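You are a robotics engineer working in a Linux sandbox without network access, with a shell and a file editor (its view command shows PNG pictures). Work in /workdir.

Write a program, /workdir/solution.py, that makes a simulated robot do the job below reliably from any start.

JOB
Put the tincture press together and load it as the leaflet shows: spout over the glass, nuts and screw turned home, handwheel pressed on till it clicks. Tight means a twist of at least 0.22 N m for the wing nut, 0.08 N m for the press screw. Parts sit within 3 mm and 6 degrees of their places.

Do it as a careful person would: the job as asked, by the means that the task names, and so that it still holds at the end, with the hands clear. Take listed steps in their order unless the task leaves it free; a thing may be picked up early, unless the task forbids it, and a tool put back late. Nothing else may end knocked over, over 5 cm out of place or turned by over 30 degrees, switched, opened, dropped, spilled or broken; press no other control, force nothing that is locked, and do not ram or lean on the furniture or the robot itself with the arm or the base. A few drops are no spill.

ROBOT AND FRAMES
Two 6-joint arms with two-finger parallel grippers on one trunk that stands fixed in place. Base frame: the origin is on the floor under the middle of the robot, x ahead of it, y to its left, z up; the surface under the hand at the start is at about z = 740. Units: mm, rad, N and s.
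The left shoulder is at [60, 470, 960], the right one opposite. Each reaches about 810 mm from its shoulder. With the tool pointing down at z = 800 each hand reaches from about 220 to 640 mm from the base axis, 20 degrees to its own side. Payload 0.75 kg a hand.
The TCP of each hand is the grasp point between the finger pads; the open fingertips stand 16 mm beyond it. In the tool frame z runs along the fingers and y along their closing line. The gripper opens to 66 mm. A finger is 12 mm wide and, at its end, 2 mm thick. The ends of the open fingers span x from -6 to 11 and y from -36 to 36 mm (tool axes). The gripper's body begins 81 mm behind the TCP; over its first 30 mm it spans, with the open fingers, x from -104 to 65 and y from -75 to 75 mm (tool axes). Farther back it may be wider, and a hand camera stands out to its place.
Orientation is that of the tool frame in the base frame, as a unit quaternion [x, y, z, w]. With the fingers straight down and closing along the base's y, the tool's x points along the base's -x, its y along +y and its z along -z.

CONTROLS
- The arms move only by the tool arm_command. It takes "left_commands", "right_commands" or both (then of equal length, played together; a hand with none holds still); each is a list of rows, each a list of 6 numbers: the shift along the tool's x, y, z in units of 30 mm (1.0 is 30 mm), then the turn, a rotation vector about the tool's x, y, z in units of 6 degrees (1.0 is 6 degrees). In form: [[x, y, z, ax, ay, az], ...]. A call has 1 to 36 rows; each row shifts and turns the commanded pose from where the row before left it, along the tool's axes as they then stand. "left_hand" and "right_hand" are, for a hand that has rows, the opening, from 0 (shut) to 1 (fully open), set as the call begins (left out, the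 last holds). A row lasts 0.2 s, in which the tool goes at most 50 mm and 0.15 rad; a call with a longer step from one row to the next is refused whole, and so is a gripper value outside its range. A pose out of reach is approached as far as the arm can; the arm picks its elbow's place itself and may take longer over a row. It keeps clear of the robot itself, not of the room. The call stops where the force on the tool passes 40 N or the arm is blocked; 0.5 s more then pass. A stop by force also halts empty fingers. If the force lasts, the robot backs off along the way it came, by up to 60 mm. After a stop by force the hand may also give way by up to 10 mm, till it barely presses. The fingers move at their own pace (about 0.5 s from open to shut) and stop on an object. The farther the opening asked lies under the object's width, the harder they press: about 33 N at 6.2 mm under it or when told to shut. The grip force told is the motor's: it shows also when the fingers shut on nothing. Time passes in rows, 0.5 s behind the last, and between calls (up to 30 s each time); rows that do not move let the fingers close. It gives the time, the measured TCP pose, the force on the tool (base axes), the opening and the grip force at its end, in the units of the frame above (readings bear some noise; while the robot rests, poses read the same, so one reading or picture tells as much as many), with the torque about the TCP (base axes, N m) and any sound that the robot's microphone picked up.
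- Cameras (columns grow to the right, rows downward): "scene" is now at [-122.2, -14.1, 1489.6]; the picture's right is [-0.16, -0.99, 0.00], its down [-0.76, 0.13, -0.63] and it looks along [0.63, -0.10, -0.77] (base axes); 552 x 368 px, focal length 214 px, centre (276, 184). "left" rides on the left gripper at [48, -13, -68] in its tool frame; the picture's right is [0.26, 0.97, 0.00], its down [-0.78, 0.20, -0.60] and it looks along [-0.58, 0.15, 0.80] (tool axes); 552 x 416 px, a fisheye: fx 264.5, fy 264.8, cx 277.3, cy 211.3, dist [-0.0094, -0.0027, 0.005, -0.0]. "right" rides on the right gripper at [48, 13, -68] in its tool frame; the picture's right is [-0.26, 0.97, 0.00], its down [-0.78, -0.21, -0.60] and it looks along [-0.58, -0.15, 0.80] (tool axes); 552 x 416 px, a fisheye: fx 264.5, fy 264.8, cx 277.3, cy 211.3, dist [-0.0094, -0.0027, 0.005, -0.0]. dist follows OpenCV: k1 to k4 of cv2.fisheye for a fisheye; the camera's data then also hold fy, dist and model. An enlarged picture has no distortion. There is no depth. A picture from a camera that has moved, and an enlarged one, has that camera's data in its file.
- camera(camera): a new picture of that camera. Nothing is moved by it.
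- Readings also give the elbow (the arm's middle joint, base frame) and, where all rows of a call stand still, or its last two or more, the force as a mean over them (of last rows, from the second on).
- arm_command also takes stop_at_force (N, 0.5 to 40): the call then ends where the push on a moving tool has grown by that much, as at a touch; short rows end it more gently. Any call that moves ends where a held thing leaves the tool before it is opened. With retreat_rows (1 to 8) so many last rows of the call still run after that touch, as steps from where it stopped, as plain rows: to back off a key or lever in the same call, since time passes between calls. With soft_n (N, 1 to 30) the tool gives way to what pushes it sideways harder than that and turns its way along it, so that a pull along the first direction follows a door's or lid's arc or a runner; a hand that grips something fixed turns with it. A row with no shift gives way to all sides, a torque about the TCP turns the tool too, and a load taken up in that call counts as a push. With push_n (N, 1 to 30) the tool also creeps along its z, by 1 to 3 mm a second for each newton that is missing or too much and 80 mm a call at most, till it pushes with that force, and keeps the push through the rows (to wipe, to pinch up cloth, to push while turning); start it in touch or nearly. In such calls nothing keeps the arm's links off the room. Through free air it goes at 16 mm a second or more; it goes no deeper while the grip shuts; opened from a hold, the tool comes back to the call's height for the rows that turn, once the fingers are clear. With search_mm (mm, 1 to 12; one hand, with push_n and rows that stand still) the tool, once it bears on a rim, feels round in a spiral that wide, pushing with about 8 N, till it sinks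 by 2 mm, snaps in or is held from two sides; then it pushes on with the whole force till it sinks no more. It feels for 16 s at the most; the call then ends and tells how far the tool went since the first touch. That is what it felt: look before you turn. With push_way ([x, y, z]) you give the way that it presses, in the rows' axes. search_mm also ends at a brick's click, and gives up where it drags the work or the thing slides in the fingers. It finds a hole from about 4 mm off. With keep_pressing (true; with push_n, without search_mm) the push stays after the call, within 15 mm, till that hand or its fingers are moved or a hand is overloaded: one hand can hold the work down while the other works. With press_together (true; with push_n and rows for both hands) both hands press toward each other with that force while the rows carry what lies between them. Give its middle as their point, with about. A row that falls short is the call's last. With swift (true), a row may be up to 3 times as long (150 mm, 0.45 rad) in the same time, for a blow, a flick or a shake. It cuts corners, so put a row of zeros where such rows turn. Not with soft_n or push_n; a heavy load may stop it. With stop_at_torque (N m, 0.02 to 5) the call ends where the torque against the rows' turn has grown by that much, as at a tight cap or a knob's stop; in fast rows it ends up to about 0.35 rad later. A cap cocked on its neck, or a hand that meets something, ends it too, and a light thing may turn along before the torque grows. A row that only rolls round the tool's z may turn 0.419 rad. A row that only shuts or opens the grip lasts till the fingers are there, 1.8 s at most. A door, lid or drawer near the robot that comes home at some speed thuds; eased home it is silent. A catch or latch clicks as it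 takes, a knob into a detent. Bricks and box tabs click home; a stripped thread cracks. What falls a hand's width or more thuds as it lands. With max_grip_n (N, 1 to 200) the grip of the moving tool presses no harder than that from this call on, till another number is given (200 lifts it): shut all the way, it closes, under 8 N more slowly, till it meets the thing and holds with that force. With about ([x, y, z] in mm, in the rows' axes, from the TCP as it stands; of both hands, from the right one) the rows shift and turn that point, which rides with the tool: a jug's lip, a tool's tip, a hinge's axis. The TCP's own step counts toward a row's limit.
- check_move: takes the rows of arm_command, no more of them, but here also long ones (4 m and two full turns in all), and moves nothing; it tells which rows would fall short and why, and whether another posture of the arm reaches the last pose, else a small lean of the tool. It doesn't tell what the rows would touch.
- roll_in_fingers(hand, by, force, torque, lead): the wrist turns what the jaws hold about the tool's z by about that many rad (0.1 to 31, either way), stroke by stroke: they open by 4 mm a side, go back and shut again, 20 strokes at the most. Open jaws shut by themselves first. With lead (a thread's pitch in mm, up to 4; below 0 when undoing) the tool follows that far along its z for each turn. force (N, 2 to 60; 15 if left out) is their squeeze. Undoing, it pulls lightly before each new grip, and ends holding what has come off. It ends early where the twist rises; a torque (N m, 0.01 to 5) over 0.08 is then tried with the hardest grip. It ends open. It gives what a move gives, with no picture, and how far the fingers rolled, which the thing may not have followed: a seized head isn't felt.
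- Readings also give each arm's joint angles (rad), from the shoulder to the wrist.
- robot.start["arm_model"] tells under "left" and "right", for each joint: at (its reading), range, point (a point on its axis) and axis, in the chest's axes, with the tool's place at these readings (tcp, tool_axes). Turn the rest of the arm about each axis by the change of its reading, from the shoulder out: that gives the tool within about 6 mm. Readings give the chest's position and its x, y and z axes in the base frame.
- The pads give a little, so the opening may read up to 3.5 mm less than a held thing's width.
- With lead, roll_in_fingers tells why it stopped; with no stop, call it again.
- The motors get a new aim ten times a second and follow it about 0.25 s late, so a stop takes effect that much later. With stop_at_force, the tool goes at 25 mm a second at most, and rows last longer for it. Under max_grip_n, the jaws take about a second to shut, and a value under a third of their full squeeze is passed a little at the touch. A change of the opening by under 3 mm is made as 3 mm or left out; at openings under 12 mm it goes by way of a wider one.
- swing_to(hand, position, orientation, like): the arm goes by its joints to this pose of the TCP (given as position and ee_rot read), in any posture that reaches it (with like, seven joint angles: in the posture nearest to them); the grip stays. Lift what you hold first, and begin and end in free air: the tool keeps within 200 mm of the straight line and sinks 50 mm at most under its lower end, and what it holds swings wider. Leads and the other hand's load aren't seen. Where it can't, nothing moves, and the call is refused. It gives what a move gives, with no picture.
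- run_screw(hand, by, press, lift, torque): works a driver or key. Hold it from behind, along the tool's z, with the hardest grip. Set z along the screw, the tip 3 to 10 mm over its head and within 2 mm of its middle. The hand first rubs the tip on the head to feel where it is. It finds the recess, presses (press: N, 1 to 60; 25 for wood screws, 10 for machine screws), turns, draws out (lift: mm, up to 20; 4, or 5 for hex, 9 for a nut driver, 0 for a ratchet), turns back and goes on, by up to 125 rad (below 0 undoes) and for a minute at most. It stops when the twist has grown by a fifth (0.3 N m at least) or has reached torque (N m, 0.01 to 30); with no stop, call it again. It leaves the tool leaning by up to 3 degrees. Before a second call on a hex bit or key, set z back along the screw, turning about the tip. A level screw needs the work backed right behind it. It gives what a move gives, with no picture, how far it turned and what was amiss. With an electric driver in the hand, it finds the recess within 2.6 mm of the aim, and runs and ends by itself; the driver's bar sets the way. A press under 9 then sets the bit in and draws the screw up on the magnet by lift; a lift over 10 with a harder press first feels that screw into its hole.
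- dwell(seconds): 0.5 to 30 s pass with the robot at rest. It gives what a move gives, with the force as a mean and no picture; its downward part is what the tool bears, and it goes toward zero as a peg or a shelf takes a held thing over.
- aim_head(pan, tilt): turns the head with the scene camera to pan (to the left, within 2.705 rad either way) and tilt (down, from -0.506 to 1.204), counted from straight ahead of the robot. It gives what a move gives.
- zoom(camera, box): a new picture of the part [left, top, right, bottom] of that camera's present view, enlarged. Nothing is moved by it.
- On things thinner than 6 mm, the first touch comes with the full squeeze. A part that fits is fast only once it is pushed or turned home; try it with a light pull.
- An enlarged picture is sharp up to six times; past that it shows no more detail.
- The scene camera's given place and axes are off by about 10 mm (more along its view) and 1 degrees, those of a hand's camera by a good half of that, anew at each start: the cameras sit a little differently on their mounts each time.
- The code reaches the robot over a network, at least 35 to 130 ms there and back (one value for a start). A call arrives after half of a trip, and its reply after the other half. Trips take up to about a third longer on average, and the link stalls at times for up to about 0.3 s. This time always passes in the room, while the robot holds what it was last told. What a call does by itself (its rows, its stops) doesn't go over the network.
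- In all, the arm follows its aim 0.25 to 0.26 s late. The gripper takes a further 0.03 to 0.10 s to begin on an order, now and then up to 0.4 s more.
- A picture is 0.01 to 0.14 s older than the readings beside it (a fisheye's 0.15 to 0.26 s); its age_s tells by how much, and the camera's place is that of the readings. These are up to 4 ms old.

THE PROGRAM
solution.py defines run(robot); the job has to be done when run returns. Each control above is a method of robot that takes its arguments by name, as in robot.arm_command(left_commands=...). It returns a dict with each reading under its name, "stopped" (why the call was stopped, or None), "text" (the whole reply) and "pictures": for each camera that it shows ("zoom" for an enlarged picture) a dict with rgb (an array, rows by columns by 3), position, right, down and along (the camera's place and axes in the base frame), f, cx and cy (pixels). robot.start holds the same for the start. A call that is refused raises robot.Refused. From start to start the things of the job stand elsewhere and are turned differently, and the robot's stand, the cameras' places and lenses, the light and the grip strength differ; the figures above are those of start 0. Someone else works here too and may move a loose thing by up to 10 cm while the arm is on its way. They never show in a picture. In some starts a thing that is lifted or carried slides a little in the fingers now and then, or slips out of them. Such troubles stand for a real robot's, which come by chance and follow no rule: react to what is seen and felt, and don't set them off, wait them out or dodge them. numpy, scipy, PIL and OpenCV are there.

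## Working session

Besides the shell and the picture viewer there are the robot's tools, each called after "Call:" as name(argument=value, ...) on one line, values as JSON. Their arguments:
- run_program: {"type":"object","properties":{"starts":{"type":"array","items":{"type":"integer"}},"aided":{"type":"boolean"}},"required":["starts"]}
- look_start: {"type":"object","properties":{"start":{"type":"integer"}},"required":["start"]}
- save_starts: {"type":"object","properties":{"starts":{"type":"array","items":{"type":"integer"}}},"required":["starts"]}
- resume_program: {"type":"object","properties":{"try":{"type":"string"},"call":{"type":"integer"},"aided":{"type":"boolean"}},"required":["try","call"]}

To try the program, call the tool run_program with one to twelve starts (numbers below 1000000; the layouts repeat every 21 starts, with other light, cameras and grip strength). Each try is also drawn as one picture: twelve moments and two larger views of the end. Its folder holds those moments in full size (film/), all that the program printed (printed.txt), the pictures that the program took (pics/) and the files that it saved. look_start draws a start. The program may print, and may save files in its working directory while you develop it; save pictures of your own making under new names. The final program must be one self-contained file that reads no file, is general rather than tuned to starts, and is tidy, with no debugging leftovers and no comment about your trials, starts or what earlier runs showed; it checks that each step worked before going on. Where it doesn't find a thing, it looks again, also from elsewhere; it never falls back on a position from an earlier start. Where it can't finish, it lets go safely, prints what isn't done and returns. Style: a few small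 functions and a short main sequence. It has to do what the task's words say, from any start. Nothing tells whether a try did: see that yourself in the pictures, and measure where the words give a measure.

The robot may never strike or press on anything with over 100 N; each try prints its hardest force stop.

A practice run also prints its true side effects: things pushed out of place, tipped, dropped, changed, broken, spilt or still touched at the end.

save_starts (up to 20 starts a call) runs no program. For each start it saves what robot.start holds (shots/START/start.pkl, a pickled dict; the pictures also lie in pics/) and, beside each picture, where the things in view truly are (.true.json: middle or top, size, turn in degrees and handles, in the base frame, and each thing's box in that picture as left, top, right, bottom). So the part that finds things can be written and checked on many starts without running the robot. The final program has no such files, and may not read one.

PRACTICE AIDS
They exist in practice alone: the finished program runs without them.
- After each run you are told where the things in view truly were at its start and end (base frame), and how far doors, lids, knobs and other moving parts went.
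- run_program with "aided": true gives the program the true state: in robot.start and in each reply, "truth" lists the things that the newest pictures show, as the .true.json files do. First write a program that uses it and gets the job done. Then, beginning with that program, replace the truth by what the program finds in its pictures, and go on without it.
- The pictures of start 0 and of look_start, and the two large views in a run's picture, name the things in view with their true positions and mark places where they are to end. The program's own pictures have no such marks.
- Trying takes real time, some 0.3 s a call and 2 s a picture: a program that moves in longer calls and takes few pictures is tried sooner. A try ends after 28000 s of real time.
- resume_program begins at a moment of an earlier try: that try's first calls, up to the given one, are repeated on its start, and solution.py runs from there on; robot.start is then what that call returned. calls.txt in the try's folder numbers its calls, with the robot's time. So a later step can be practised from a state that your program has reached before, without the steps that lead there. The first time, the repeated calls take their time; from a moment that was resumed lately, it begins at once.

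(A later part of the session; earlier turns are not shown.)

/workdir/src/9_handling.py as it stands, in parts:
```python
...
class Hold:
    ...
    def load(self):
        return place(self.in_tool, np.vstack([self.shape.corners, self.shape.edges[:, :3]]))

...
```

```bash
cd /workdir && cat src/5_vision.py src/6_room.py
```

```text
# ---------------------------------------------------------------- seeing

class View(Lens):
    """One picture from a hand camera."""

    def __init__(self, arm, picture):
        super().__init__(picture)
        self.arm, self.read, self.gap = arm, arm.read, arm.gap
        self.in_tool = inv(arm.forward(self.read)) @ self.given
        self.rgb = picture["rgb"].astype(np.float32) / 255
        self.blurred, self.maps = {}, {}

    def pose_for(self, offsets, mount_error):
        return self.arm.forward(self.read + offsets) @ twist(mount_error) @ self.in_tool

    @property
    def pose(self):
        return self.pose_for(self.arm.offsets, self.arm.mount_error)

    @property
    def tool(self):
        return self.pose @ inv(self.arm.camera)

    def clear(self, X, grow=1.0):
        """Which points of the camera's frame are in the picture and not behind a finger."""
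        seen = self.shows(self.project(X)) & (X[:, 2] > 0.55 * norm(X, axis=1))
        for side, finger in zip((-1, 1), FINGERS):
            to_finger = pose(y=-side * self.gap / 2) @ self.arm.camera
            seen &= ~finger.hides(place(to_finger, X), to_finger[:3, 3], grow)
        return seen

    def outline(self, shape, T, others=()):
        """Visible edge points of a shape at T, in its own frame, with their pixels and normals."""
        to_camera = inv(self.pose) @ T
        eye = inv(to_camera)[:3, 3]
        points, along = shape.outline(eye)
        seen = self.clear(place(to_camera, points)) | (shape is OPEN_FINGERS)
        for other, at in others:
            to_other = inv(at) @ T
            seen &= ~other.hides(place(to_other, points), place(to_other, eye[None])[0], 0.2)
        points, along = points[seen], along[seen]
        pixels = self.project(place(to_camera, points))
        run = self.project(place(to_camera, points + 0.1 * along)) - pixels
        return points, pixels, run[:, ::-1] * [1, -1] / (norm(run, axis=1)[:, None] + 1e-9)

    def scale(self, T):
        return self.focal[0] / norm(T[:3, 3] - self.pose[:3, 3])

    def smooth(self, size):
        if size not in self.blurred:
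            self.blurred[size] = cv2.GaussianBlur(np.sqrt(self.rgb + 0.01), (0, 0), 0.7 * size)
        return self.blurred[size]

    def edge_maps(self, spread):
        """For eight directions, how strong an edge lies within `spread` pixels."""
        if spread not in self.maps:
            dx, dy = (cv2.Scharr(self.smooth(1), cv2.CV_32F, *d) / 32 for d in ((1, 0), (0, 1)))
            xx, xy, yy = (np.einsum("ijk,ijk->ij", a, b) for a, b in ((dx, dx), (dx, dy), (dy, dy)))
            maps = []
            for c, s in zip(np.cos(around(16)[:8]), np.sin(around(16)[:8])):
                along = (c * c * xx + 2 * c * s * xy + s * s * yy) / (xx + yy + 1e-9)
                strength = np.clip(np.sqrt(xx + yy) * 20 - 0.2, 0, 1) * along**4
                strength = cv2.dilate(strength.astype(np.float32), np.ones((spread | 1, spread | 1)))
                maps.append(np.pad(cv2.GaussianBlur(strength, (0, 0), spread / 2)[1:-1, 1:-1], 1))
            self.maps[spread] = np.array(maps)
        return self.maps[spread]

    def edge_merit(self, shape, T, moves, blur, others):
        """For each of the poses T @ moves, how much of the shape's outline the picture shows."""
        points, _, normals = (a[::2] for a in self.outline(shape, T, others))
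        maps = self.edge_maps(2 ** int(np.log2(np.clip(blur * self.scale(T), 1, 32)) + 0.5))
        pixels = self.project(place(inv(self.pose) @ T @ moves, points))
        u, v = np.moveaxis(np.clip(pixels + 0.5, 0, self.size - 1).astype(int), -1, 0)
        direction = np.round(np.arctan2(normals[:, 1], normals[:, 0]) * 8 / PI).astype(int) % 8
        return maps[direction, v, u].sum(1)

    def nearest_edges(self, pixels, normals, window):
        """The distance along each normal to the likeliest edge within the window, and whether there is one."""
        size = 2 ** int(np.log2(max(window / 3, 1)))
        offs = np.arange(-window - size, window + size + 0.01, size / 2)
        across = normals[:, None, ::-1] * [1, -1]
        line = pixels[:, None] + offs[:, None] * normals[:, None]
        colours = sum(sample(self.smooth(size), line + k * size * across) for k in (-1.5, 0, 1.5)) / 3
        slope = norm(gaussian_filter1d(colours, 1.0, axis=1, order=1, mode="nearest"), axis=2) * 1.15
        before, peak, after = slope[:, :-2], slope[:, 1:-1], slope[:, 2:]
        merit = ((peak >= before) & (peak > after)) * np.minimum(peak, 0.06) * np.exp(-1.4 * (offs[1:-1] / window) ** 2)
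        best = np.arange(len(pixels)), merit.argmax(1)
        shift = (before[best] - after[best]) / (before[best] - 2 * peak[best] + after[best] - 1e-9)
        return offs[1:-1][best[1]] + size / 4 * np.clip(shift, -1, 1), (merit[best] > 0) & (peak[best] > 0.011)


def sample(image, pixels):
    return cv2.remap(image, pixels.astype(np.float32), None, cv2.INTER_LINEAR, borderMode=cv2.BORDER_REPLICATE)


def search(view, shape, T, doubt, others=(), axes=None):
    """The pose within about `doubt` of T whose edges the picture shows best, by narrowing random trials."""
    doubt, axes = np.array(doubt, float), inv(T) @ (shape.middle(T) if axes is None else axes)
    trials = np.vstack([np.zeros(6), RANDOM.normal(size=(4000, 6))])
    for blur in np.geomspace(max(doubt[:3].max() / 2.5, 1), 0.6, 7):
        moves = axes @ twist(trials * doubt) @ inv(axes)
        merit = view.edge_merit(shape, T @ moves[0], inv(moves[0]) @ moves, blur, others)
        best = trials[np.argsort(-merit * np.exp(-0.005 * np.sum(trials**2, 1)))[:30]]
        scatter = RANDOM.multivariate_normal(np.zeros(6), 0.3 * np.cov(best.T), 1200)
        trials = np.vstack([best, np.tile(best, (40, 1)) + scatter])
    return T @ axes @ twist(best[0] * doubt) @ inv(axes)


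def fit(view, shape, T, doubt, others=(), axes=None, windows=(2, 1.5, 1, 0.6, 0.6)):
    """The pose of a shape that is expected within `doubt` of T, along and about the axes of a frame.

    Gives the pose and the share of the visible edges that were found there.
    """
    expected, T = T, search(view, shape, T, doubt, others, axes)
    axes, support = inv(expected) @ (shape.middle(expected) if axes is None else axes), 0.0
    for window in windows:
        points, pixels, normals = view.outline(shape, T, others)
        if len(points) < 8:
            return T, 0.0
        reach = max(window * view.scale(T), 2)
        offs, found = view.nearest_edges(pixels, normals, reach)
        moved = view.project(place(inv(view.pose) @ T @ axes @ twist(1e-4 * np.eye(6)) @ inv(axes), points))
        rates = np.sum((moved - pixels) * normals, -1) / 1e-4
        weights = found / (1 + (offs / (0.4 * reach)) ** 2) ** 2 / (0.7 * reach) ** 2
        stiffness = np.diag(1 / (np.array(doubt) + 1e-6) ** 2)
        pull = rates @ (weights * offs) - stiffness @ untwist(inv(expected @ axes) @ T @ axes)
        T = T @ axes @ twist(np.linalg.solve(stiffness + rates * weights @ rates.T, pull)) @ inv(axes)
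        support = np.sum(found & (abs(offs) < 0.5 * reach)) / max(len(points), 25)
    return T, support


def calibrate(arms, sightings, bases):
    """Find the joint offsets, camera mounts and base poses that explain where the cameras saw the base.

    A sighting is a view, the base's pose in its camera's frame and that pose's number in `bases`.
    """
    def misses(x):
        frames = pose(x[24::3], x[25::3], TABLE, x[26::3]) @ pose(0, AXIS_Y, 100)
        out = []
        for arm, values in zip(arms, x[:24].reshape(2, 12)):
            out.append(values / np.repeat([0.015, 0.04, 6, 0.006], 3))
            out.append((twist(values[6:]) @ arm.mount @ arm.fingers_seen)[:3, 3] / 0.3)
            own = [(v.read, v.in_tool @ seen @ pose(0, AXIS_Y, 100), n) for v, seen, n in sightings if v.arm is arm]
            if own:
                read, seen, number = map(np.array, zip(*own))
                found = arm.forward(read + values[:6]) @ twist(values[6:]) @ seen
                out.append((untwist(inv(frames[number]) @ found) / np.repeat([0.7, 0.0025], 3)).ravel())
        return np.concatenate(out)

    start = np.concatenate([np.r_[arm.offsets, arm.mount_error] for arm in arms]
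                           + [(*T[:2, 3], heading(T)) for T in bases])
    x = least_squares(misses, start, loss="soft_l1", f_scale=2, x_scale="jac", ftol=1e-5).x
    for arm, values in zip(arms, x[:24].reshape(2, 12)):
        arm.offsets, arm.mount_error = values[:6], values[6:]
    bases[:] = pose(x[24::3], x[25::3], TABLE, x[26::3])


# ---------------------------------------------------------------- room to move

CELL, MAP_CORNER, MAP_SIZE = 2.0, np.array([-120, -900]), np.array([560, 900])
MAP_X, MAP_Y = np.indices(MAP_SIZE) * CELL + MAP_CORNER[:, None, None]
MARGINS = np.array([0, 2, 4, 6, 10, 14, 20, 30])
CROWDING = np.array([np.inf, np.inf, 30, 16, 9, 5, 2.5, 1, 0])      # the cost of keeping just so many margins


def cells(points):
    index = np.clip((points[..., :2] - MAP_CORNER) / CELL + 0.5, 0, MAP_SIZE - 1).astype(np.int32)
    return index[..., 0], index[..., 1]


def footprint(points):
    hull = cv2.convexHull(np.ascontiguousarray(np.transpose(cells(points)[::-1])))
    return cv2.fillConvexPoly(np.zeros(MAP_SIZE, np.uint8), hull, 1) > 0


def widen(image, radius):
    size = 2 * int(radius / CELL) + 1
    return cv2.dilate(image, cv2.getStructuringElement(cv2.MORPH_ELLIPSE, (size, size)))


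def lattice(xs, ys, zs, spacing=11):
    """Points all over the two z faces of a box."""
    return np.transpose(mesh(*(np.linspace(a, b, int((b - a) / spacing) + 2) for a, b in (xs, ys)), zs))


FINGER_POINTS = np.vstack([lattice((-6 - 0.35 * back, 9 + 0.33 * back), (0, 2 + 0.33 * back), [FINGERTIP - back])
                           for back in (0, 8, 18, 30, 44, 60)])
HAND_POINTS = np.vstack([lattice((-38, 30), (-77, 77), (-75, -102)), lattice((42, 66), (-28, 28), (-73, -95)),
                         lattice((-116, -45), (-25, 25), (-100, -142)), lattice((-35, 35), (-35, 35), (-150, -220), 24)])
FOREARM_POINTS = np.vstack([circle(42, z, n=8) for z in range(60, 320, 25)])


class Terrain:
    """The heights of what stands on the table, and of what may stand where no table was seen."""

    def __init__(self, things, table):
        from_shoulder = np.hypot(MAP_X - 60, abs(MAP_Y) - 470)
        height = TABLE + np.select([from_shoulder < 75, from_shoulder < 115, MAP_X < 160], [270, 110, 75], 0)
        height = height.astype(np.float32)
        for shape, T in things:
            for solid in shape.solids:
                corners = place(T, solid.corners)
                covered = footprint(corners)
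                if solid.hollow and lean(T) < 0.3:
                    covered &= ~footprint(place(T, solid.hollow.corners))
                height[covered] = np.maximum(height[covered], corners[:, 2].max())
        self.levels = np.stack([widen(height, margin) for margin in MARGINS], -1).astype(np.int16)
        self.unknown = TABLE + np.select([table, abs(MAP_Y) > 630, MAP_X > 260], [0, 900, 275], 0)
        self.free = cv2.distanceTransform(np.uint8(table & (height == TABLE)), cv2.DIST_L2, 5) * CELL

    def crowding(self, arm, q, opening, load=np.zeros((0, 3)), drop=0):
        """For each set of joint angles, a cost that grows as the arm and its load come near to things."""
        costs, opening = [np.zeros(0)], np.broadcast_to(opening, len(q))
        for first in range(0, len(q), 300):
            some = slice(first, first + 300)
            tools, fingers = arm.forward(q[some]), FINGER_POINTS + opening[some, None, None] * [0, 0.5, 0]
            body = np.hstack([place(tools, HAND_POINTS), place(arm.elbow(q[some]), FOREARM_POINTS)]) - [0, 0, 6]
            points = np.hstack([body, place(tools, fingers), place(tools, fingers * [1, -1, 1]), place(tools, load)])
            spots, z = cells(points), points[..., 2] - drop
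            kept = np.all(z[..., None] > self.levels[spots] - 0.5, 1).sum(1)
            costs.append(CROWDING[kept] + 0.3 * np.sum(z < self.unknown[spots], 1))
        return np.concatenate(costs)

    def route(self, arm, goal, load=np.zeros((0, 3))):
        """Joint angles that lift the tool, swing it over what is in the way and lower it onto the goal."""
        ends, best = (arm.planned, goal), (np.inf, None)
        for level in np.arange(max(T[2, 3] for T in ends), TABLE + 480, 20):
            up, down = (arm.inverse(pose(z=np.linspace(0, level - T[2, 3], 12)) @ T) for T in ends)
            up, down = arm.within_limits(up, arm.plan), arm.within_limits(down, down[0])
            across = np.linspace(up[-1], down[-1], int(abs(up[-1] - down[-1]).max() / 0.04) + 2)
            cost = (min(self.crowding(arm, across, arm.gap, load, 18).max(), 200) + 0.06 * (level - TABLE)
                    + 0.3 * min(self.crowding(arm, np.vstack([up[2:], down[2:]]), arm.gap, load).max(), 200))
            if cost < best[0]:
                best = cost, np.vstack([up, across, down[::-1]])
            if best[0] < 0.06 * (level + 20 - TABLE):
                break
        return best[1]
```

```bash
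cd /workdir && cat src/8_bench.py src/9_handling.py
```

```text
# ---------------------------------------------------------------- the bench

@dataclass(eq=False)
class Part:
    shape: Shape
    seat: np.ndarray = None     # its place in the base's frame
    entry: float = 0            # how far above the seat it first meets what takes it
    drop: float = 0             # how far above the seat the fingers must let it go
    pose: np.ndarray = None     # in the room; None while it is lost or in a hand
    mounted: bool = False

    @property
    def corners(self):
        return place(self.pose, self.shape.corners)


class Bench:
    """The arms and all that is known about the table."""

    def __init__(self, robot):
        self.arms = [Arm(robot, name) for name in ("left", "right")]
        self.base, self.holder = Part(BASE), Part(HOLDER)
        self.parts = [Part(GLASS, pose(0, GLASS_Y, 7), 4), Part(PAN, pose(0, AXIS_Y, 55), 5),
                      Part(DISC, pose(0, AXIS_Y, 58), 12), Part(SLEEVE, pose(0, AXIS_Y, 58), 10),
                      Part(BUNDLE, pose(0, AXIS_Y, 68), 55, 36), Part(PLATE, pose(0, AXIS_Y, 108), 15),
                      Part(BAR, pose(0, AXIS_Y, 175), 34), *(Part(NUT, pose(x, AXIS_Y, 208), 1) for x in POSTS),
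                      Part(SCREW, pose(0, AXIS_Y, 155), 42), Part(WHEEL, pose(0, AXIS_Y, 230), 8)]
        self.table = np.zeros(MAP_SIZE, bool)       # where the table's top has been seen
        self.sightings, self.bases, self.hold = [], [], None

    def things(self, *without):
        return [(part.shape, part.pose) for part in [self.base, self.holder] + self.parts
                if part.pose is not None and part not in without]

    def move_base(self, T):
        """Put the base, and all that is mounted on it, at a newly measured pose."""
        for part in self.parts:
            if part.mounted:
                part.pose = T @ inv(self.base.pose) @ part.pose
        self.base.pose = T

    def terrain(self, *without):
        return Terrain(self.things(*without), self.table)

    def travel(self, arm, goal, load=np.zeros((0, 3))):
        """Take the tool to a pose in free air; the other arm makes way first."""
        for other in self.arms:
            if other is not arm:
                self.park(other)
        self.swing(arm, goal, load)

    def swing(self, arm, goal, load=np.zeros((0, 3))):
        arm.fly(arm.rows(self.terrain().route(arm, goal, load), 40), 0.6)

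    def park(self, arm):
        home = pose(285, -470 * arm.side, 1080, 0, PI)
        if norm(arm.tool[:3, 3] - home[:3, 3]) > 30:
            self.swing(arm, home)

    def vantages(self, arm, point, far, steep, count=3000):
        """Joint angles, with their costs, from which the camera sees a point from the given range of distances."""
        draw = lambda low, high: RANDOM.uniform(low, high, count)
        cameras = (pose(*point, draw(-PI, PI), PI - steep * np.sqrt(draw(0, 1))) @ pose(z=-draw(*far), yaw=draw(-PI, PI))
                   @ pose(pitch=draw(-0.2, 0.2), roll=draw(-0.45, -0.05)))
        q = arm.inverse(cameras @ inv(arm.camera))
        q = q[arm.allows(q, 0.05)][:600]
        return q, self.terrain().crowding(arm, q, WIDEST, drop=15) + 20 * np.maximum(lean(arm.forward(q) @ pose(pitch=PI)) - 0.9, 0)

    def view_from(self, arm, q, points=None):
        self.travel(arm, arm.forward(q))
        return arm.look(points)

    def find_fingers(self, arm, views):
        """Fix the camera's place on the hand by where it sees the open fingers."""
        seen = [inv(view.pose) @ fit(view, OPEN_FINGERS, view.tool, [6, 4, 7, 0, 0, 0], axes=view.tool)[0] for view in views]
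        arm.fingers_seen = np.median(seen, 0)
        arm.mount_error[:3] = -(arm.mount @ arm.fingers_seen)[:3, 3]

    def sight_base(self, arms, count):
        """Look at the base from postures that differ widely, and calibrate the arms on it."""
        views, self.bases = [], self.bases + [self.base.pose]
        for arm in arms:
            used = [view.read for view, _, _ in self.sightings if view.arm is arm] + [arm.read]
            q, costs = self.vantages(arm, self.base.pose[:3, 3] + [0, 0, 80], (260, 480), 1.0, 6000)
            far = norm(arm.forward(q)[:, :3, 3] - self.base.pose[:3, 3], axis=1)
            for _ in range(count):
                novelty = norm((q[:, None] - used) * [1, 1, 1, 1.5, 1.5, 0.5], axis=2).min(1)
                used.append(q[np.argmax(novelty - far / 300 - costs / 5)])
                views.append(self.view_from(arm, used[-1], self.base.corners))
        earlier = self.sightings
        for doubt in (1, 0.4):
            self.sightings = list(earlier)
            for view in views:
                T, support = fit(view, BASE, self.bases[-1], doubt * np.array([18, 18, 12, 0.035, 0.035, 0.05]),
                                 windows=(3, 3, 2, 1.5, 1, 1, 1))
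                if support > 0.65:
                    self.sightings.append((view, inv(view.pose) @ T, len(self.bases) - 1))
            calibrate(self.arms, self.sightings, self.bases)
        self.base.pose = self.bases[-1]
        return len(self.sightings) - len(earlier)

    def survey_views(self):
        views = []
        for arm in self.arms:
            for x, y in ((300, 480), (520, 420), (560, 120), (300, 130)):
                point = np.array([x, -arm.side * y, TABLE])
                q, costs = self.vantages(arm, point, (340, 460), 0.6)
                cameras = arm.forward(q) @ arm.camera
                costs += (norm(cameras[:, :3, 3] - point, axis=1) / 2 + norm(cameras[:, :2, 3] - point[:2], axis=1)
                          + 20 * abs(q - arm.joints).max(1) + 400 * cameras[:, 2, 2]) / 20
                views.append(self.view_from(arm, q[costs.argmin()]))
            self.find_fingers(arm, views[-4:])
        return views

# ---------------------------------------------------------------- picking and placing

HOVER, RELAY = 45, 25      # the height to look from; the cost of setting a part down on the way
ON_TABLE = np.array([6, 6, 4, 0.012, 0.012, 0.08])
IN_HAND = np.array([2.5, 0.7, 2.5, 0.025, 0.06, 0.02])


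def efforts(arm, shape, places, terrain):
    """The cost of holding a shape at each of the places by each of its grasps; infinite where the arm cannot."""
    tools = places[:, None] @ np.array([grasp.tool for grasp in shape.grasps])
    openings = np.broadcast_to([grasp.opening for grasp in shape.grasps], tools.shape[:2])
    tilt, costs = np.arccos(np.clip(-tools[..., 2, 2], -1, 1)), np.full(tools.shape[:2], np.inf)
    q, above = arm.inverse(tools), arm.inverse(pose(z=HOVER + 15) @ tools)
    able = (tilt < 0.95) & arm.allows(q, 0.07) & arm.allows(above, 0.03) & (abs(q - above).max(-1) < 1)
    costs[able] = (12 * tilt[able] + 25 * np.maximum(1.0 - above[able, 2], 0) + 20 * np.maximum(0.65 - q[able, 4], 0)
                   + terrain.crowding(arm, q[able], openings[able]))
    return costs


def free_spots(shape, terrain, allowed, count):
    """Poses on the table, with room all round, in which a shape can be set down."""
    spots = np.argwhere((terrain.free > shape.radius + 20) & allowed)
    x, y = (spots[RANDOM.integers(len(spots), size=count)] * CELL + MAP_CORNER).T if len(spots) else np.zeros((2, 0))
    rests = np.array(shape.rests)[RANDOM.integers(len(shape.rests), size=len(x))]
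    return pose(x, y, TABLE, RANDOM.uniform(-PI, PI, len(x))) @ rests


def plan_carry(bench, part, goals, firm):
    """The first carry on the cheapest way to one of the goals: the arm, the grasp, the place and if it is a goal."""
    shape, terrain = part.shape, bench.terrain(part)
    places = np.concatenate([[part.pose], goals])
    costs = np.array([efforts(arm, shape, places, terrain) for arm in bench.arms])
    costs[:, 1:, [firm and not grasp.firm for grasp in shape.grasps]] = np.inf
    if (costs[:, :1] + costs[:, 1:]).min() > RELAY + 10 and shape is not SCREW:
        shared = np.hypot(MAP_X - 60, abs(MAP_Y) + 470) < 690
        near = np.hypot(MAP_X - part.pose[0, 3], MAP_Y - part.pose[1, 3]) < 200
        count = 12000 // len(shape.grasps)
        spots = np.concatenate([free_spots(shape, terrain, zone, count // n) for zone, n in ((shared, 1), (near, 2))])
        places = np.concatenate([places, spots])
        costs = np.hstack([costs, [efforts(arm, shape, spots, terrain) for arm in bench.arms]])
    is_goal = np.arange(1, len(places)) <= len(goals)
    to_go = np.where(is_goal, 0, np.inf)
    for _ in range(2):
        holding = (costs[:, 1:] + to_go[:, None]).min(1, keepdims=True)
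        to_go = np.where(is_goal, 0, (costs[:, 1:] + holding).min((0, 2)) + RELAY)
    total = costs[:, :1] + costs[:, 1:] + (to_go + norm(places[1:, :3, 3] - part.pose[:3, 3], axis=1) / 100)[:, None]
    if not np.isfinite(total.min()):
        raise Setback(f"no hand can take the {shape.name} there")
    a, n, g = np.unravel_index(total.argmin(), total.shape)
    note("plan", shape.name, bench.arms[a].name, "goal" if is_goal[n] else places[n + 1][:3, 3], "cost %.0f+%.0f+%.0f" % (costs[a, 0, g], costs[a, n + 1, g], to_go[n]), "tilt %.2f" % (PI - lean(part.pose @ shape.grasps[g].tool)))
    return bench.arms[a], shape.grasps[g], places[n + 1], is_goal[n]


def locate(bench, arm, part):
    """Measure where a part lies, from close by; gives how far that is from where it was thought to be."""
    doubt = ON_TABLE * [1, 1, 1, 1, 1, part.shape.turns > 0 or lean(part.pose) > 0.5] * np.repeat([1, 1 + 2 * (part.shape is NUT)], 3)
    T, support = fit(arm.look(part.corners), part.shape, part.pose, doubt, bench.things(part))
    note("locate", part.shape.name, "%.2f" % support, (T - part.pose)[:3, 3])
    if support < part.shape.support:
        part.pose = None
        raise Setback(f"the {part.shape.name} is not where it was")
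    shift, part.pose = apart(T, part.pose), T
    return shift


class Hold:
    """A part in a hand."""

    def __init__(self, arm, part, grasp):
        self.arm, self.part, self.grasp, self.shape = arm, part, grasp, part.shape
        shift = (inv(arm.tool) @ part.pose @ grasp.tool)[:3, 3]
        self.in_tool = pose(shift[0], 0, shift[2]) @ inv(grasp.tool)

    @property
    def pose(self):
        return self.arm.tool @ self.in_tool

    @property
    def load(self):
        return place(self.in_tool, np.vstack([self.shape.corners, self.shape.edges[:, :3]]))

    def check(self):
        """Make sure that the part is still between the fingers and measure how it sits there."""
        arm = self.arm
        if not -6 < arm.gap - self.grasp.width < 3:
            raise Setback(f"the {self.shape.name} is not between the fingers")
        view = arm.look(place(self.pose, self.shape.corners))
        T, support = fit(view, self.shape, self.pose, IN_HAND, axes=arm.tool @ pose(z=8))
        note("hand", self.shape.name, "%.2f" % support, "gap", arm.gap, untwist(inv(view.tool) @ T @ self.grasp.tool) * [1, 1, 1, 57.3, 57.3, 57.3])
        if support < self.shape.support - 0.1:
            raise Setback(f"the {self.shape.name} does not sit right in the hand")
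        self.in_tool = inv(view.tool) @ T


def approach(bench, arm, part, grasp):
    """Bring the open fingers round a part, aiming by the camera."""
    if abs(arm.gap - grasp.opening) > 3:
        arm.grip(grasp.opening)
    bench.travel(arm, pose(z=HOVER) @ part.pose @ grasp.tool)
    locate(bench, arm, part)
    for _ in range(3):
        tool = part.pose @ grasp.tool
        tips = place(tool, FINGER_POINTS)[:, 2].min()
        arm.settle(pose(z=np.clip(part.corners[:, 2].max() + 6 - tips, 10, HOVER)) @ tool, 1.3)
        if locate(bench, arm, part) < 1.5:
            break
    arm.glide(part.pose @ grasp.tool)
    note("at", untwist(inv(part.pose @ grasp.tool) @ arm.tool) * [1, 1, 1, 57.3, 57.3, 57.3])
    if arm.tool[2, 3] - arm.planned[2, 3] > 4.5:
        raise Setback(f"the fingers did not get round the {part.shape.name}")


def pick(bench, arm, part, grasp):
    approach(bench, arm, part, grasp)
    arm.grip(0, part.shape.squeeze)
    hold = bench.hold = Hold(arm, part, grasp)
    part.pose = None
    arm.glide(pose(z=HOVER) @ arm.planned, 10)
    hold.check()
    return hold


def let_go(bench, rise=HOVER):
    hold, bench.hold = bench.hold, None
    hold.part.pose = hold.pose
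    hold.arm.glide(hold.arm.tool)
    hold.arm.grip(hold.grasp.opening)
    hold.arm.glide(pose(z=rise) @ hold.arm.planned)


def set_down(bench, spot):
    hold = bench.hold
    bench.travel(hold.arm, pose(z=25) @ spot @ inv(hold.in_tool), hold.load)
    hold.check()
    hold.arm.settle(pose(z=12) @ spot @ inv(hold.in_tool), 2)
    hold.arm.glide(pose(z=-5) @ spot @ inv(hold.in_tool), 5)
    note("down", (hold.pose - spot)[:3, 3])
    let_go(bench)
    hold.part.pose = pose(*(hold.part.pose - spot)[:3, 3]) @ spot
    locate(bench, hold.arm, hold.part)


def see_press(bench, arm, others=()):
    """Measure the base's pose from where the hand is."""
    view = arm.look()
    others = list(others) + bench.things(bench.base)
    T, support = fit(view, BASE, bench.base.pose, [4, 4, 3, 0.008, 0.008, 0.02], others, windows=(3, 2, 1.5, 1, 1))
    note("press", "%.2f" % support, untwist(inv(bench.base.pose) @ T) * [1, 1, 1, 57.3, 57.3, 57.3])
    if support < 0.5:
        raise Setback("the base is not where it was")
    bench.move_base(T)


def align(bench, seat, height):
    """Hold the part just over its seat, by what the camera shows of both."""
    hold = bench.hold
    over = lambda z: bench.base.pose @ pose(z=z) @ seat @ inv(hold.in_tool)
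    bench.travel(hold.arm, over(height + 14), hold.load)
    for turn in range(4):
        hold.check()
        see_press(bench, hold.arm, [(hold.shape, hold.pose)])
        note("off", untwist(inv(bench.base.pose @ pose(z=height) @ seat) @ hold.pose) * [1, 1, 1, 57.3, 57.3, 57.3])
        if turn and apart(hold.arm.tool, over(height)) < 1.3:
            break
        hold.arm.settle(over(height))
    return over(0)


def insert(bench, seat):
    """Lower the held part into its seat, feeling for the way in if it stands on the edge."""
    hold = bench.hold
    arm, part = hold.arm, hold.part
    goal = align(bench, seat, part.entry + 4)
    for depth in sorted({max(part.entry - 7, -2.5), -2.5 + part.drop}, reverse=True):
        arm.glide(pose(z=depth) @ goal, 5)
        note("depth", depth, (arm.tool - goal)[:3, 3], arm.force)
        if arm.tool[2, 3] - goal[2, 3] > max(depth, 0) + 2.6:
            arm.send(np.zeros((3, 6)), push_n=6, search_mm=5, push_way=(-arm.tool[2, :3]).tolist())
            note("search", (arm.tool - goal)[:3, 3], arm.force, arm.reply["text"].split("head pan")[-1][:300])
            goal = pose(*(arm.tool - goal)[:2, 3]) @ goal
```

```bash
cd /workdir && cat dev/harness.py dev/note.py dev/aid.py dev/x4.py dev/data.py mont.py
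```

```text
# ================================================================ development harness
import pickle, time, os, sys
from PIL import Image
np.set_printoptions(precision=2, suppress=True, linewidth=220)
class Logged:
    def __init__(s, robot):
        s.r = robot; s.start = robot.start; s.Refused = robot.Refused; s.log = [('start', {}, s.slim(robot.start))]; s.truth = {}; s.note(robot.start)
    def slim(s, out):
        return {k: (v if k != 'pictures' else {c: {a: b for a, b in p.items() if a != 'rgb'} for c, p in v.items()}) for k, v in out.items()}
    def note(s, out):
        for t in out.get('truth') or []: s.truth[t['name']] = t
    def __getattr__(s, name):
        def call(**kw):
            out = getattr(s.r, name)(**kw); s.log.append((name, kw, s.slim(out))); s.note(out); return out
        return call
    def save(s): pickle.dump(s.log, open('log.pkl', 'wb'))

NOTES = []
def note(*a):
    NOTES.append(' '.join(str(np.round(x, 1)) if isinstance(x, np.ndarray) else str(x) for x in (len(LOG.log) - 1,) + a))
def wrap(body):
    def run(robot):
        global LOG
        t0 = time.time(); LOG = Logged(robot); b = Bench(LOG)
        try: body(b, LOG)
        except Exception: import traceback; NOTES.append(traceback.format_exc()); print(NOTES[-1].splitlines()[-1])
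        LOG.save(); open('notes.txt', 'w').write('\n'.join(NOTES) + '\n')
        pickle.dump(dict(arms=[{k: v for k, v in vars(a).items() if k in ('offsets', 'mount_error', 'sag', 'aim', 'plan', 'way', 'fingers_seen')} for a in b.arms], parts=[(p.pose, p.mounted) for p in [b.base, b.holder] + b.parts]), open('state.pkl', 'wb'))
        print('real %d' % (time.time() - t0))
    return run

KEY = {'base': BASE, 'glass': GLASS, 'pan': PAN, 'disc': DISC, 'sleeve': SLEEVE, 'bundle': BUNDLE, 'plate': PLATE, 'crossbar': BAR, 'nut': NUT, 'screw': SCREW, 'handwheel': WHEEL, 'holder': HOLDER}
def true_pose(t):
    sh = KEY.get(t['name'].split()[-1]); T = pose(*t['centre'][:2], TABLE, np.radians(t['yaw']))
    if sh is PAN: T = T @ pose(y=18)
    if sh is NUT: T = T @ sh.rests[0]
    if sh is SCREW: T = T @ pose(z=8)
    return sh, T
def fill_truth(bench, robot):
    seen = []
    for _, _, out in robot.log:
        for t in out.get('truth') or []:
            if not any(u['name'] == t['name'] and (u['name'] != 'wing nut' or norm(np.subtract(u['centre'], t['centre'])) < 20) for u in seen): seen.append(t)
    parts = [bench.base, bench.holder] + bench.parts
    bench.table = (MAP_Y < 730) & (MAP_Y > -520) & (MAP_X < 740) & (MAP_X > 185)
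    for t in seen:
        sh, T = true_pose(t)
        for p in parts:
            if p.shape is sh and p.pose is None: p.pose = T; break
        if 'leaflet' in t['name']:
            m = footprint(place(T, rectangle(-t['size'][0] / 2, t['size'][0] / 2, -t['size'][1] / 2, t['size'][1] / 2, 0))); bench.table[widen(m.astype(np.uint8), 10) > 0] = False
    return seen
def refresh(b, robot, part):
    arm = b.arms[0]; b.park(arm); b.park(b.arms[1]); out = robot.camera(camera='scene')
    for t in out['truth']:
        sh, T = true_pose(t)
        if sh is part.shape and not any(p.pose is not None and p.shape is sh and norm((p.pose - T)[:2, 3]) < 15 for p in b.parts): part.pose = T
def bring(b, robot, part):
    for attempt in range(5):
        try:
            if part.pose is None: refresh(b, robot, part)
            seats = part.seat @ pose(yaw=around(part.shape.turns or 24))
            arm, grasp, spot, final = plan_carry(b, part, b.base.pose @ pose(z=part.drop) @ seats, True)
            pick(b, arm, part, grasp)
            if not final: set_down(b, spot); continue
            insert(b, pose(z=-part.drop) @ inv(b.base.pose) @ spot); let_go(b); part.pose = pose(z=-part.drop) @ part.pose
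            see_press(b, arm); locate(b, arm, part); part.mounted = True
            note('SEATED', untwist(inv(b.base.pose @ part.seat) @ part.pose) * [1, 1, 1, 57.3, 57.3, 57.3]); return
        except Setback as e:
            note('SETBACK', e)
            if b.hold or 'is not where' not in str(e): raise
@wrap
def run(b, robot):
    b.survey_views(); fill_truth(b, robot); b.sight_base(b.arms, 5)
    for part in b.parts[:7]: bring(b, robot, part)
    b.park(b.arms[0])
import sys, pickle, json, glob, os, time
sys.path.insert(0,'/workdir')
import numpy as np, cv2
from PIL import Image
import types
S=types.ModuleType('S'); sys.modules['S']=S
exec(compile(''.join(open(f).read() for f in sorted(glob.glob('/workdir/src/*.py'))),'S','exec'),S.__dict__)
from S import *
np.set_printoptions(precision=2, suppress=True, linewidth=220)
def picture(f):
    p=json.load(open(f.replace('.png','.json'))); p['rgb']=np.array(Image.open(f).convert('RGB')); return p
class Stub: pass
def load_run(run):
    """arms, views (with .file, .call) of a logged run"""
    log=pickle.load(open(run+'/log.pkl','rb')); r=Stub()
    if log[0][0]=='start': r.start=dict(log[0][2]); log=log[1:]
    else: r.start=pickle.load(open('/workdir/shots/%s/start.pkl'%run.split('start')[-1],'rb'))
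    r.start['pictures']={h:picture(f'{run}/pics/000_{h}.png') for h in ('left','right')}
    arms={h:Arm(r,h) for h in ('left','right')}
    files=[f for f in sorted(glob.glob(run+'/pics/*.png')) if '/000_' not in f]; views=[]; k=0
    for i,(name,kw,out) in enumerate(log):
        if 'left_position' in out:
            for a in arms.values(): a.take(out)
        if name in('camera','zoom'):
            if kw['camera']!='scene':
                v=View(arms[kw['camera']],picture(files[k])); v.file=files[k]; v.call=i+1; v.truth=out.get('truth'); views.append(v)
            k+=1
    return arms,views,log
def truths(s):
    T=[]
    for c in ('scene','left','right'):
        for t in json.load(open(f'/workdir/shots/{s}/pics/000_{c}.true.json'))['things']:
            if not any(u['name']==t['name'] and u['centre']==t['centre'] for u in T): T.append(t)
    return T
KEY={'base':'BASE','glass':'GLASS','pan':'PAN','disc':'DISC','sleeve':'SLEEVE','bundle':'BUNDLE','plate':'PLATE','crossbar':'BAR','nut':'NUT','screw':'SCREW','handwheel':'WHEEL','holder':'HOLDER'}
def true_pose(t):
    k=KEY.get(t['name'].split()[-1])
    if not k: return None,None
    sh=getattr(S,k); T=pose(*t['centre'][:2],TABLE,np.radians(t['yaw']))
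    if k=='PAN': T=T@pose(y=18)
    if k=='NUT': T=T@sh.rests[0]
    if k=='SCREW': T=T@pose(z=8)
    return sh,T
def overlay(v,items,scale=1.0,gamma=0.8):
    im=cv2.resize((255*v.rgb**gamma).astype(np.uint8),None,fx=scale,fy=scale,interpolation=cv2.INTER_CUBIC)
    for i,(sh,T) in enumerate(items):
        _,uv,_=v.outline(sh,T,[o for j,o in enumerate(items) if j!=i])
        for u in uv: cv2.circle(im,tuple(np.round(((u+.5)*scale-.5)*16).astype(int).tolist()),18,[(255,0,255),(0,255,0),(0,255,255),(255,255,0)][i%4],-1,cv2.LINE_AA,4)
    return im
def sheet(ims,cols,out='/workdir/pics/a.png'):
    h=max(i.shape[0] for i in ims); w=max(i.shape[1] for i in ims); R=-(-len(ims)//cols); o=np.zeros((R*h,cols*w,3),np.uint8)
    for k,i in enumerate(ims):
        if i.ndim==2: i=np.dstack([i]*3)
        o[k//cols*h:k//cols*h+i.shape[0],k%cols*w:k%cols*w+i.shape[1]]=i
    Image.fromarray(o).save(out)
STARTS=[0,2,3,4,5,7,9,11,13,14,15,17]
import sys
from PIL import Image, ImageDraw
def mont(files, out, cols=3, scale=1.0, label=True):
    ims=[Image.open(f).convert('RGB') for f in files]
    W=max(i.size[0] for i in ims); H=max(i.size[1] for i in ims)
    W=int(W*scale);H=int(H*scale)
    rows=(len(ims)+cols-1)//cols
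    m=Image.new('RGB',(W*cols,H*rows))
    for j,im in enumerate(ims):
        im=im.resize((int(im.size[0]*scale),int(im.size[1]*scale)),Image.LANCZOS)
        if label: ImageDraw.Draw(im).text((3,3),files[j].split('/')[-1],fill=(255,255,0))
        m.paste(im,((j%cols)*W,(j//cols)*H))
    m.save(out)
if __name__=='__main__':
    mont(sys.argv[4:],sys.argv[1],int(sys.argv[2]),float(sys.argv[3]))
```

```bash
cd /workdir && cat runs/017_start14/notes.txt | cut -c1-150 | head -120; ls runs/017_start14 runs/017_start14/film; ls start0/pics
```

```text
45 plan glass left goal cost 2+5+0 tilt 0.20
49 locate glass 0.85 [-6.9  1.1 -0.2]
51 locate glass 0.84 [ 0.5 -0.3  0.1]
52 at [-1.4  0.5  1.4 -0.   0.   0.4]
55 hand glass 0.66 gap 39.7 [ 1.  -0.1 -1.6 -0.3 -2.2 -0.1]
57 hand glass 0.80 gap 39.7 [ 1.3 -0.1 -2.  -0.1 -0.2 -0.2]
58 press 0.75 [-0.2  0.6  0.9  0.3 -0.1 -0.1]
58 off [-0.5 -2.9 10.2  1.5  0.9 -0.4]
61 hand glass 0.75 gap 39.7 [ 1.4 -0.1 -2.   0.5 -1.2 -0.2]
62 press 0.73 [-0.3  0.   0.5  0.1 -0.1  0. ]
62 off [-0.  -0.9 -0.4 -1.4  0.3  0.2]
65 hand glass 0.78 gap 39.7 [ 1.4 -0.1 -2.1  0.3 -0.2 -0.2]
66 press 0.74 [ 0.2 -0.1 -0.2 -0.  -0.   0.1]
66 off [-0.1  0.7  0.8  1.1  0.4 -0.1]
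67 depth -2.5 [0.6 0.1 0.9] [ 1.  -0.4  7.3]
71 press 0.74 [ 0.   0.2 -0.2 -0.1  0.2  0. ]
72 locate glass 0.76 [-0.5  0.8 -0.1]
72 SEATED [ -0.2   0.8   0.9   0.1   0.  -14.7]
72 plan pan left goal cost 5+3+0 tilt 0.00
75 locate pan 0.84 [-5.3  2.   0.4]
79 locate pan 0.82 [-0.2 -0.1 -0.4]
80 at [-1.  -0.7  1.1  0.2 -0.3  0.1]
83 hand pan 0.84 gap 1.9 [ 2.2  0.3 -0.4  0.  -0.8  0.4]
85 hand pan 0.84 gap 1.9 [ 2.4  0.3 -0.2  0.1 -0.8  0.3]
86 press 0.87 [-1.  -1.2 -0.   0.   0.  -0. ]
86 off [-0.1 -1.1 11.8 -0.4  0.3 -0.1]
91 hand pan 0.88 gap 1.9 [ 2.4  0.2 -0.3  0.1 -0.6  0.4]
92 press 0.72 [-0.2  0.  -0.1  0.   0.  -0.1]
92 off [ 0.5 -1.3  0.3 -0.1 -0.   0.1]
97 hand pan 0.88 gap 1.9 [ 2.4  0.2 -0.2  0.  -0.8  0.4]
98 press 0.80 [0.4 0.1 0.1 0.  0.  0.1]
98 off [-0.3  1.1  0.8 -0.1 -0.5  0. ]
103 hand pan 0.88 gap 1.9 [ 2.4  0.2 -0.2  0.1 -0.7  0.4]
104 press 0.88 [-0.   0.1  0.3  0.   0.   0.2]
104 off [-0.7  0.4  0.  -0.1  0.3  0.2]
105 depth -2 [0.1 0.2 0.1] [ 1.1 -0.5  1.8]
106 depth -2.5 [ 0.4  0.1 -0.8] [-0.3  1.7  3.5]
110 press 0.85 [-0.   0.1 -0.1 -0.1  0.1 -0.1]
111 locate pan 0.89 [-0.4  0.1  1. ]
111 SEATED [-0.  -0.   0.4 -0.3 -0.2 -3.1]
111 plan disc left [482. 466. 740.] cost 3+2+41 tilt 0.20
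114 locate disc 1.00 [-6.8  0.7 -0.1]
119 locate disc 0.83 [-0.1 -0.1  0.1]
120 at [ 0.6  1.   0.3 -0.3  0.4  0.2]
123 hand disc 0.84 gap 57.0 [-0.8  0.  -1.2  0.3 -0.3 -0.1]
125 hand disc 0.84 gap 57.0 [-0.8  0.  -1.2  0.4 -0.3 -0.1]
129 down [3.6 0.4 0.1]
133 locate disc 0.92 [1.7 1.4 0. ]
133 plan disc left goal cost 0+16+0 tilt 0.00
135 locate disc 0.88 [ 0.3  0.2 -0.2]
139 locate disc 0.89 [-0.2  0.1 -0. ]
140 at [-0.4  2.8  1.8 -0.6  0.3  0.3]
143 hand disc 0.79 gap 56.4 [ 0.6 -0.1 -2.  -0.1 -0.2  0.3]
145 hand disc 0.79 gap 56.4 [ 1.1 -0.1 -1.2 -0.3 -2.2  0.3]
146 press 0.79 [ 0.3 -0.4 -0.9 -0.3 -0.1  0.1]
146 off [ 1.4  3.2 14.  -1.8 -1.4 -0.7]
148 hand disc 0.84 gap 56.4 [ 0.6 -0.1 -2.  -0.2 -0.5  0.4]
149 press 0.81 [-0.1 -0.1  0.4 -0.1 -0.1 -0. ]
149 off [-0.6 -0.8  0.5  1.9  0.5  0.3]
154 hand disc 0.88 gap 56.4 [ 0.5 -0.1 -1.7 -0.5 -0.1  0.5]
155 press 0.81 [-0.  -0.  -0.  -0.1  0.   0. ]
155 off [-0.1 -0.2 -0.5  0.6 -0.4  0.1]
156 depth 5 [ 1.3 -0.5  6.7] [0.6 0.7 4.3]
157 depth -2.5 [ 0.6 -0.7  1.3] [ 0.9  0.6 12.1]
161 press 0.74 [-0.  -0.4  0.3  0.   0.  -0. ]
162 locate disc 0.86 [ 0.2  0.2 -0.9]
162 SEATED [  0.8   0.    0.2  -0.   -0.4 119.7]
162 plan sleeve left goal cost 0+1+0 tilt 0.00
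165 locate sleeve 0.70 [-5.2  1.1 -1. ]
170 locate sleeve 0.65 [-0.3 -0.  -1. ]
171 at [ 0.  -0.9 -1.6  0.5  0.2  0.2]
174 hand sleeve 0.77 gap 3.1 [ 1.3  0.3 -1.9 -0.1  0.8 -0.1]
176 hand sleeve 0.81 gap 3.1 [ 1.4  0.4 -2.1 -0.3  0.8 -0.3]
177 press 0.87 [-0.2  1.1 -0.5  0.1 -0.  -0.1]
177 off [-1.7  0.2 13.1 -0.2  0.6  0.1]
181 hand sleeve 0.79 gap 3.1 [ 1.4  0.4 -1.9 -0.   0.8 -0.5]
182 press 0.91 [ 0.   0.   0.2  0.1 -0.  -0. ]
182 off [-0.4  0.2 -0.1 -0.1 -0.2  0.3]
183 depth 3 [1.  1.1 4.3] [ 1.8 -0.5  1.8]
184 depth -2.5 [0.9 1.2 1.4] [-1.3  1.   7.4]
188 press 0.88 [ 0.  -0.3 -0.5 -0.   0.1 -0. ]
189 locate sleeve 0.85 [ 0.6 -1.2  0.1]
189 SEATED [  1.4   0.4   1.9   0.   -0.2 -75. ]
189 plan bundle left goal cost 0+0+0 tilt 0.00
192 locate bundle 0.66 [-5.2  1.  -1.1]
197 locate bundle 0.66 [-0.2 -0.3 -0.6]
198 at [ 0.9  0.4 -1.7  0.1  0.5  0.1]
201 hand bundle 0.59 gap 53.6 [-0.1  0.1  0.9 -0.6 -0.7 -0.1]
203 hand bundle 0.61 gap 53.6 [ 0.1 -0.2  0.6 -0.6 -0.6 -0.1]
204 press 0.78 [ 0.1 -0.2 -0.1  0.  -0.   0.1]
204 off [ 1.4 -1.8 15.3 -0.  -0.4 -0.1]
209 hand bundle 0.64 gap 53.6 [ 0.1 -0.1  0.6 -0.5 -0.7 -0.1]
210 press 0.78 [-0.1  0.4  0.1 -0.  -0.   0. ]
210 off [-0.2  0.1  0.9 -0.3 -0.   0.1]
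211 depth 48 [ 0.6  1.1 47.8] [0.8 0.4 0.7]
212 depth 33.5 [ 1.7  0.7 34. ] [ 0.9 -1.2  2.6]
216 press 0.81 [-0.2 -0.1 -0.1  0.  -0.  -0. ]
217 locate bundle 0.66 [-3.2  0.7  4.1]
217 SEATED [ -1.2   1.6   2.1   0.3  -0.  -75.4]
217 plan plate left goal cost 0+0+0 tilt 0.00
220 locate plate 0.85 [-4.9  1.2 -0.5]
224 locate plate 0.89 [-0.2 -0.2  0.4]
225 at [-0.5 -0.3 -0.7  0.  -0.1  0.2]
228 hand plate 0.94 gap 22.6 [ 1.2  0.1 -0.1  0.2 -0.2  0.1]
230 hand plate 0.94 gap 22.6 [ 1.3  0.1 -0.2  0.2 -0.2  0.3]
231 press 0.83 [ 1.2  0.2  0.4  0.1  0.  -0. ]
231 off [ 1.3 -2.6 14.9  0.  -0.3 -0.2]
236 hand plate 0.94 gap 22.6 [ 1.2  0.1 -0.1  0.2 -0.1  0.4]
237 press 0.85 [ 0.  -0.1 -0.1  0.1  0.   0. ]
237 off [-0.8 -0.2  0.4 -0.  -0.3 -0.3]
238 depth 8 [0.1 1.1 8.7] [ 0.6 -0.8  2.4]
239 depth -2.5 [0.7 0.9 1.1] [-0.5  0.1  8.3]
243 press 0.88 [-0.2  0.2 -0.3 -0.2 -0.  -0.1]
244 locate plate 0.86 [0.9 1.3 0.7]
244 SEATED [  1.8   1.8   2.1   0.2  -0.1 -75.1]
244 plan crossbar left goal cost 5+2+0 tilt 0.20
247 locate crossbar 0.91 [-5.8  1.1  0.1]
252 locate crossbar 0.90 [0.4 0.3 0.2]
253 at [-0.4 -1.8 -0.3 -0.1 -0.2  0.2]
256 hand crossbar 0.86 gap 29.4 [ 0.5 -0.1 -0.5 -0.  -0.3 -0.4]
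runs/017_start14:
calls.txt
film
film.png
log.pkl
notes.txt
pics
printed.txt
solution.py
state.pkl

runs/017_start14/film:
00_0s.png
01_27s.png
02_49s.png
03_77s.png
04_115s.png
05_163s.png
06_193s.png
07_244s.png
08_305s.png
09_386s.png
10_466s.png
11_564s.png
000_left.json
000_left.png
000_right.json
000_right.png
000_scene.json
000_scene.png
```

View /workdir/start0/pics/000_scene.png

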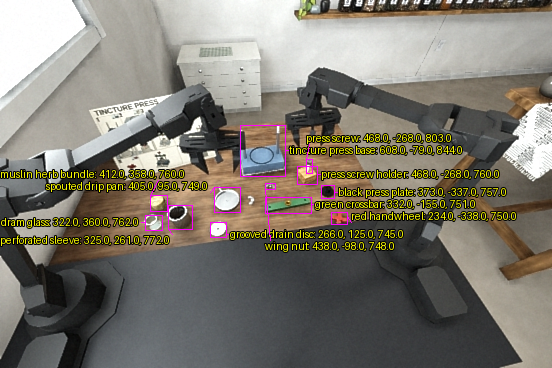

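```bash
cd /workdir && tail -5 runs/017_start14/calls.txt | cut -c1-200; tail -22 runs/017_start14/notes.txt | cut -c1-150; python3 - <<'E'
import pickle
log=pickle.load(open('runs/017_start14/log.pkl','rb'))
print(len(log)); print(log[-1][0], log[-1][2].keys()); print(log[-1][2]['text'][:1500])
E
```

```text
272 557.8 s arm_command
273 559.8 s arm_command
274 559.9 s camera
275 560.3 s zoom
276 563.7 s arm_command
243 press 0.88 [-0.2  0.2 -0.3 -0.2 -0.  -0.1]
244 locate plate 0.86 [0.9 1.3 0.7]
244 SEATED [  1.8   1.8   2.1   0.2  -0.1 -75.1]
244 plan crossbar left goal cost 5+2+0 tilt 0.20
247 locate crossbar 0.91 [-5.8  1.1  0.1]
252 locate crossbar 0.90 [0.4 0.3 0.2]
253 at [-0.4 -1.8 -0.3 -0.1 -0.2  0.2]
256 hand crossbar 0.86 gap 29.4 [ 0.5 -0.1 -0.5 -0.  -0.3 -0.4]
258 hand crossbar 0.87 gap 29.4 [ 0.4 -0.1 -0.4  0.1 -0.2 -0.4]
259 press 0.87 [-0.7 -0.9 -0.7  0.1 -0.   0.2]
259 off [ 1.   2.5 13.6 -0.5  0.6 -0.4]
264 hand crossbar 0.89 gap 29.4 [ 0.3 -0.  -0.3  0.3 -0.2 -0.4]
265 press 0.88 [ 0.2  0.1 -0.1  0.1 -0.  -0. ]
265 off [ 0.9 -1.8  0.9 -0.4  0.2 -0.2]
267 hand crossbar 0.89 gap 29.4 [ 0.5 -0.1 -0.4  0.2 -0.2 -0.3]
268 press 0.90 [ 0.2 -0.3  0.1  0.  -0.  -0. ]
268 off [-0.9 -0.   0.3  0.1  0.1 -0.2]
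269 depth 27 [ 0.3  0.1 28.5] [-0.2  0.1  1.2]
270 depth -2.5 [0.3 0.  0.5] [-1.7  0.6  9.7]
274 press 0.89 [-0.5  0.7  0.5 -0.1  0.   0.2]
275 locate crossbar 0.92 [-0.6  0.8  0.6]
275 SEATED [ 0.1 -0.2  0.7  0.   0.1 -0.2]
277
arm_command dict_keys(['stopped', 'text', 'time', 'left_position', 'left_ee_rot', 'left_force', 'left_torque', 'left_finger_gap', 'left_grasp_force', 'left_joint angles', 'left_elbow', 'right_position', 'right_ee_rot', 'right_force', 'right_torque', 'right_finger_gap', 'right_grasp_force', 'right_joint angles', 'right_elbow', "left joints allow a turn about the tool's z of", 'chest position', 'chest axes', 'head pan, tilt', 'truth', 'pictures'])
time: 563.7
left_position: [287.6, 463.2, 1083.5]
left_ee_rot: [0.002, 1.0, -0.017, 0.015]
left_force: [3.9, -1.5, 3.0]
left_torque: [0.06, -0.07, 0.08]
left_finger_gap: 53.6
left_grasp_force: 0.1
left_joint angles: [0.0, -0.45, 0.0, 1.93, 0.033, 1.632, -0.002]
left_elbow: [-16.8, 470.0, 1255.9]
right_position: [291.4, -478.2, 1087.1]
right_ee_rot: [0.024, 0.999, -0.027, 0.015]
right_force: [-0.2, -0.4, 0.3]
right_torque: [0.02, -0.04, 0.02]
right_finger_gap: 66.0
right_grasp_force: 0.1
right_joint angles: [0.012, -0.436, 0.0, 1.908, -0.054, 1.642, 0.054]
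right_elbow: [-13.1, -470.9, 1257.0]
left joints allow a turn about the tool's z of: [2.967, -2.967]
chest position: [0.0, 0.1, 959.9]
chest axes: [[1.0, 0.0, 0.0], [0.0, 1.0, 0.0], [0.0, 0.0, 1.0]]
head pan, tilt: [0.543, 0.887]
```

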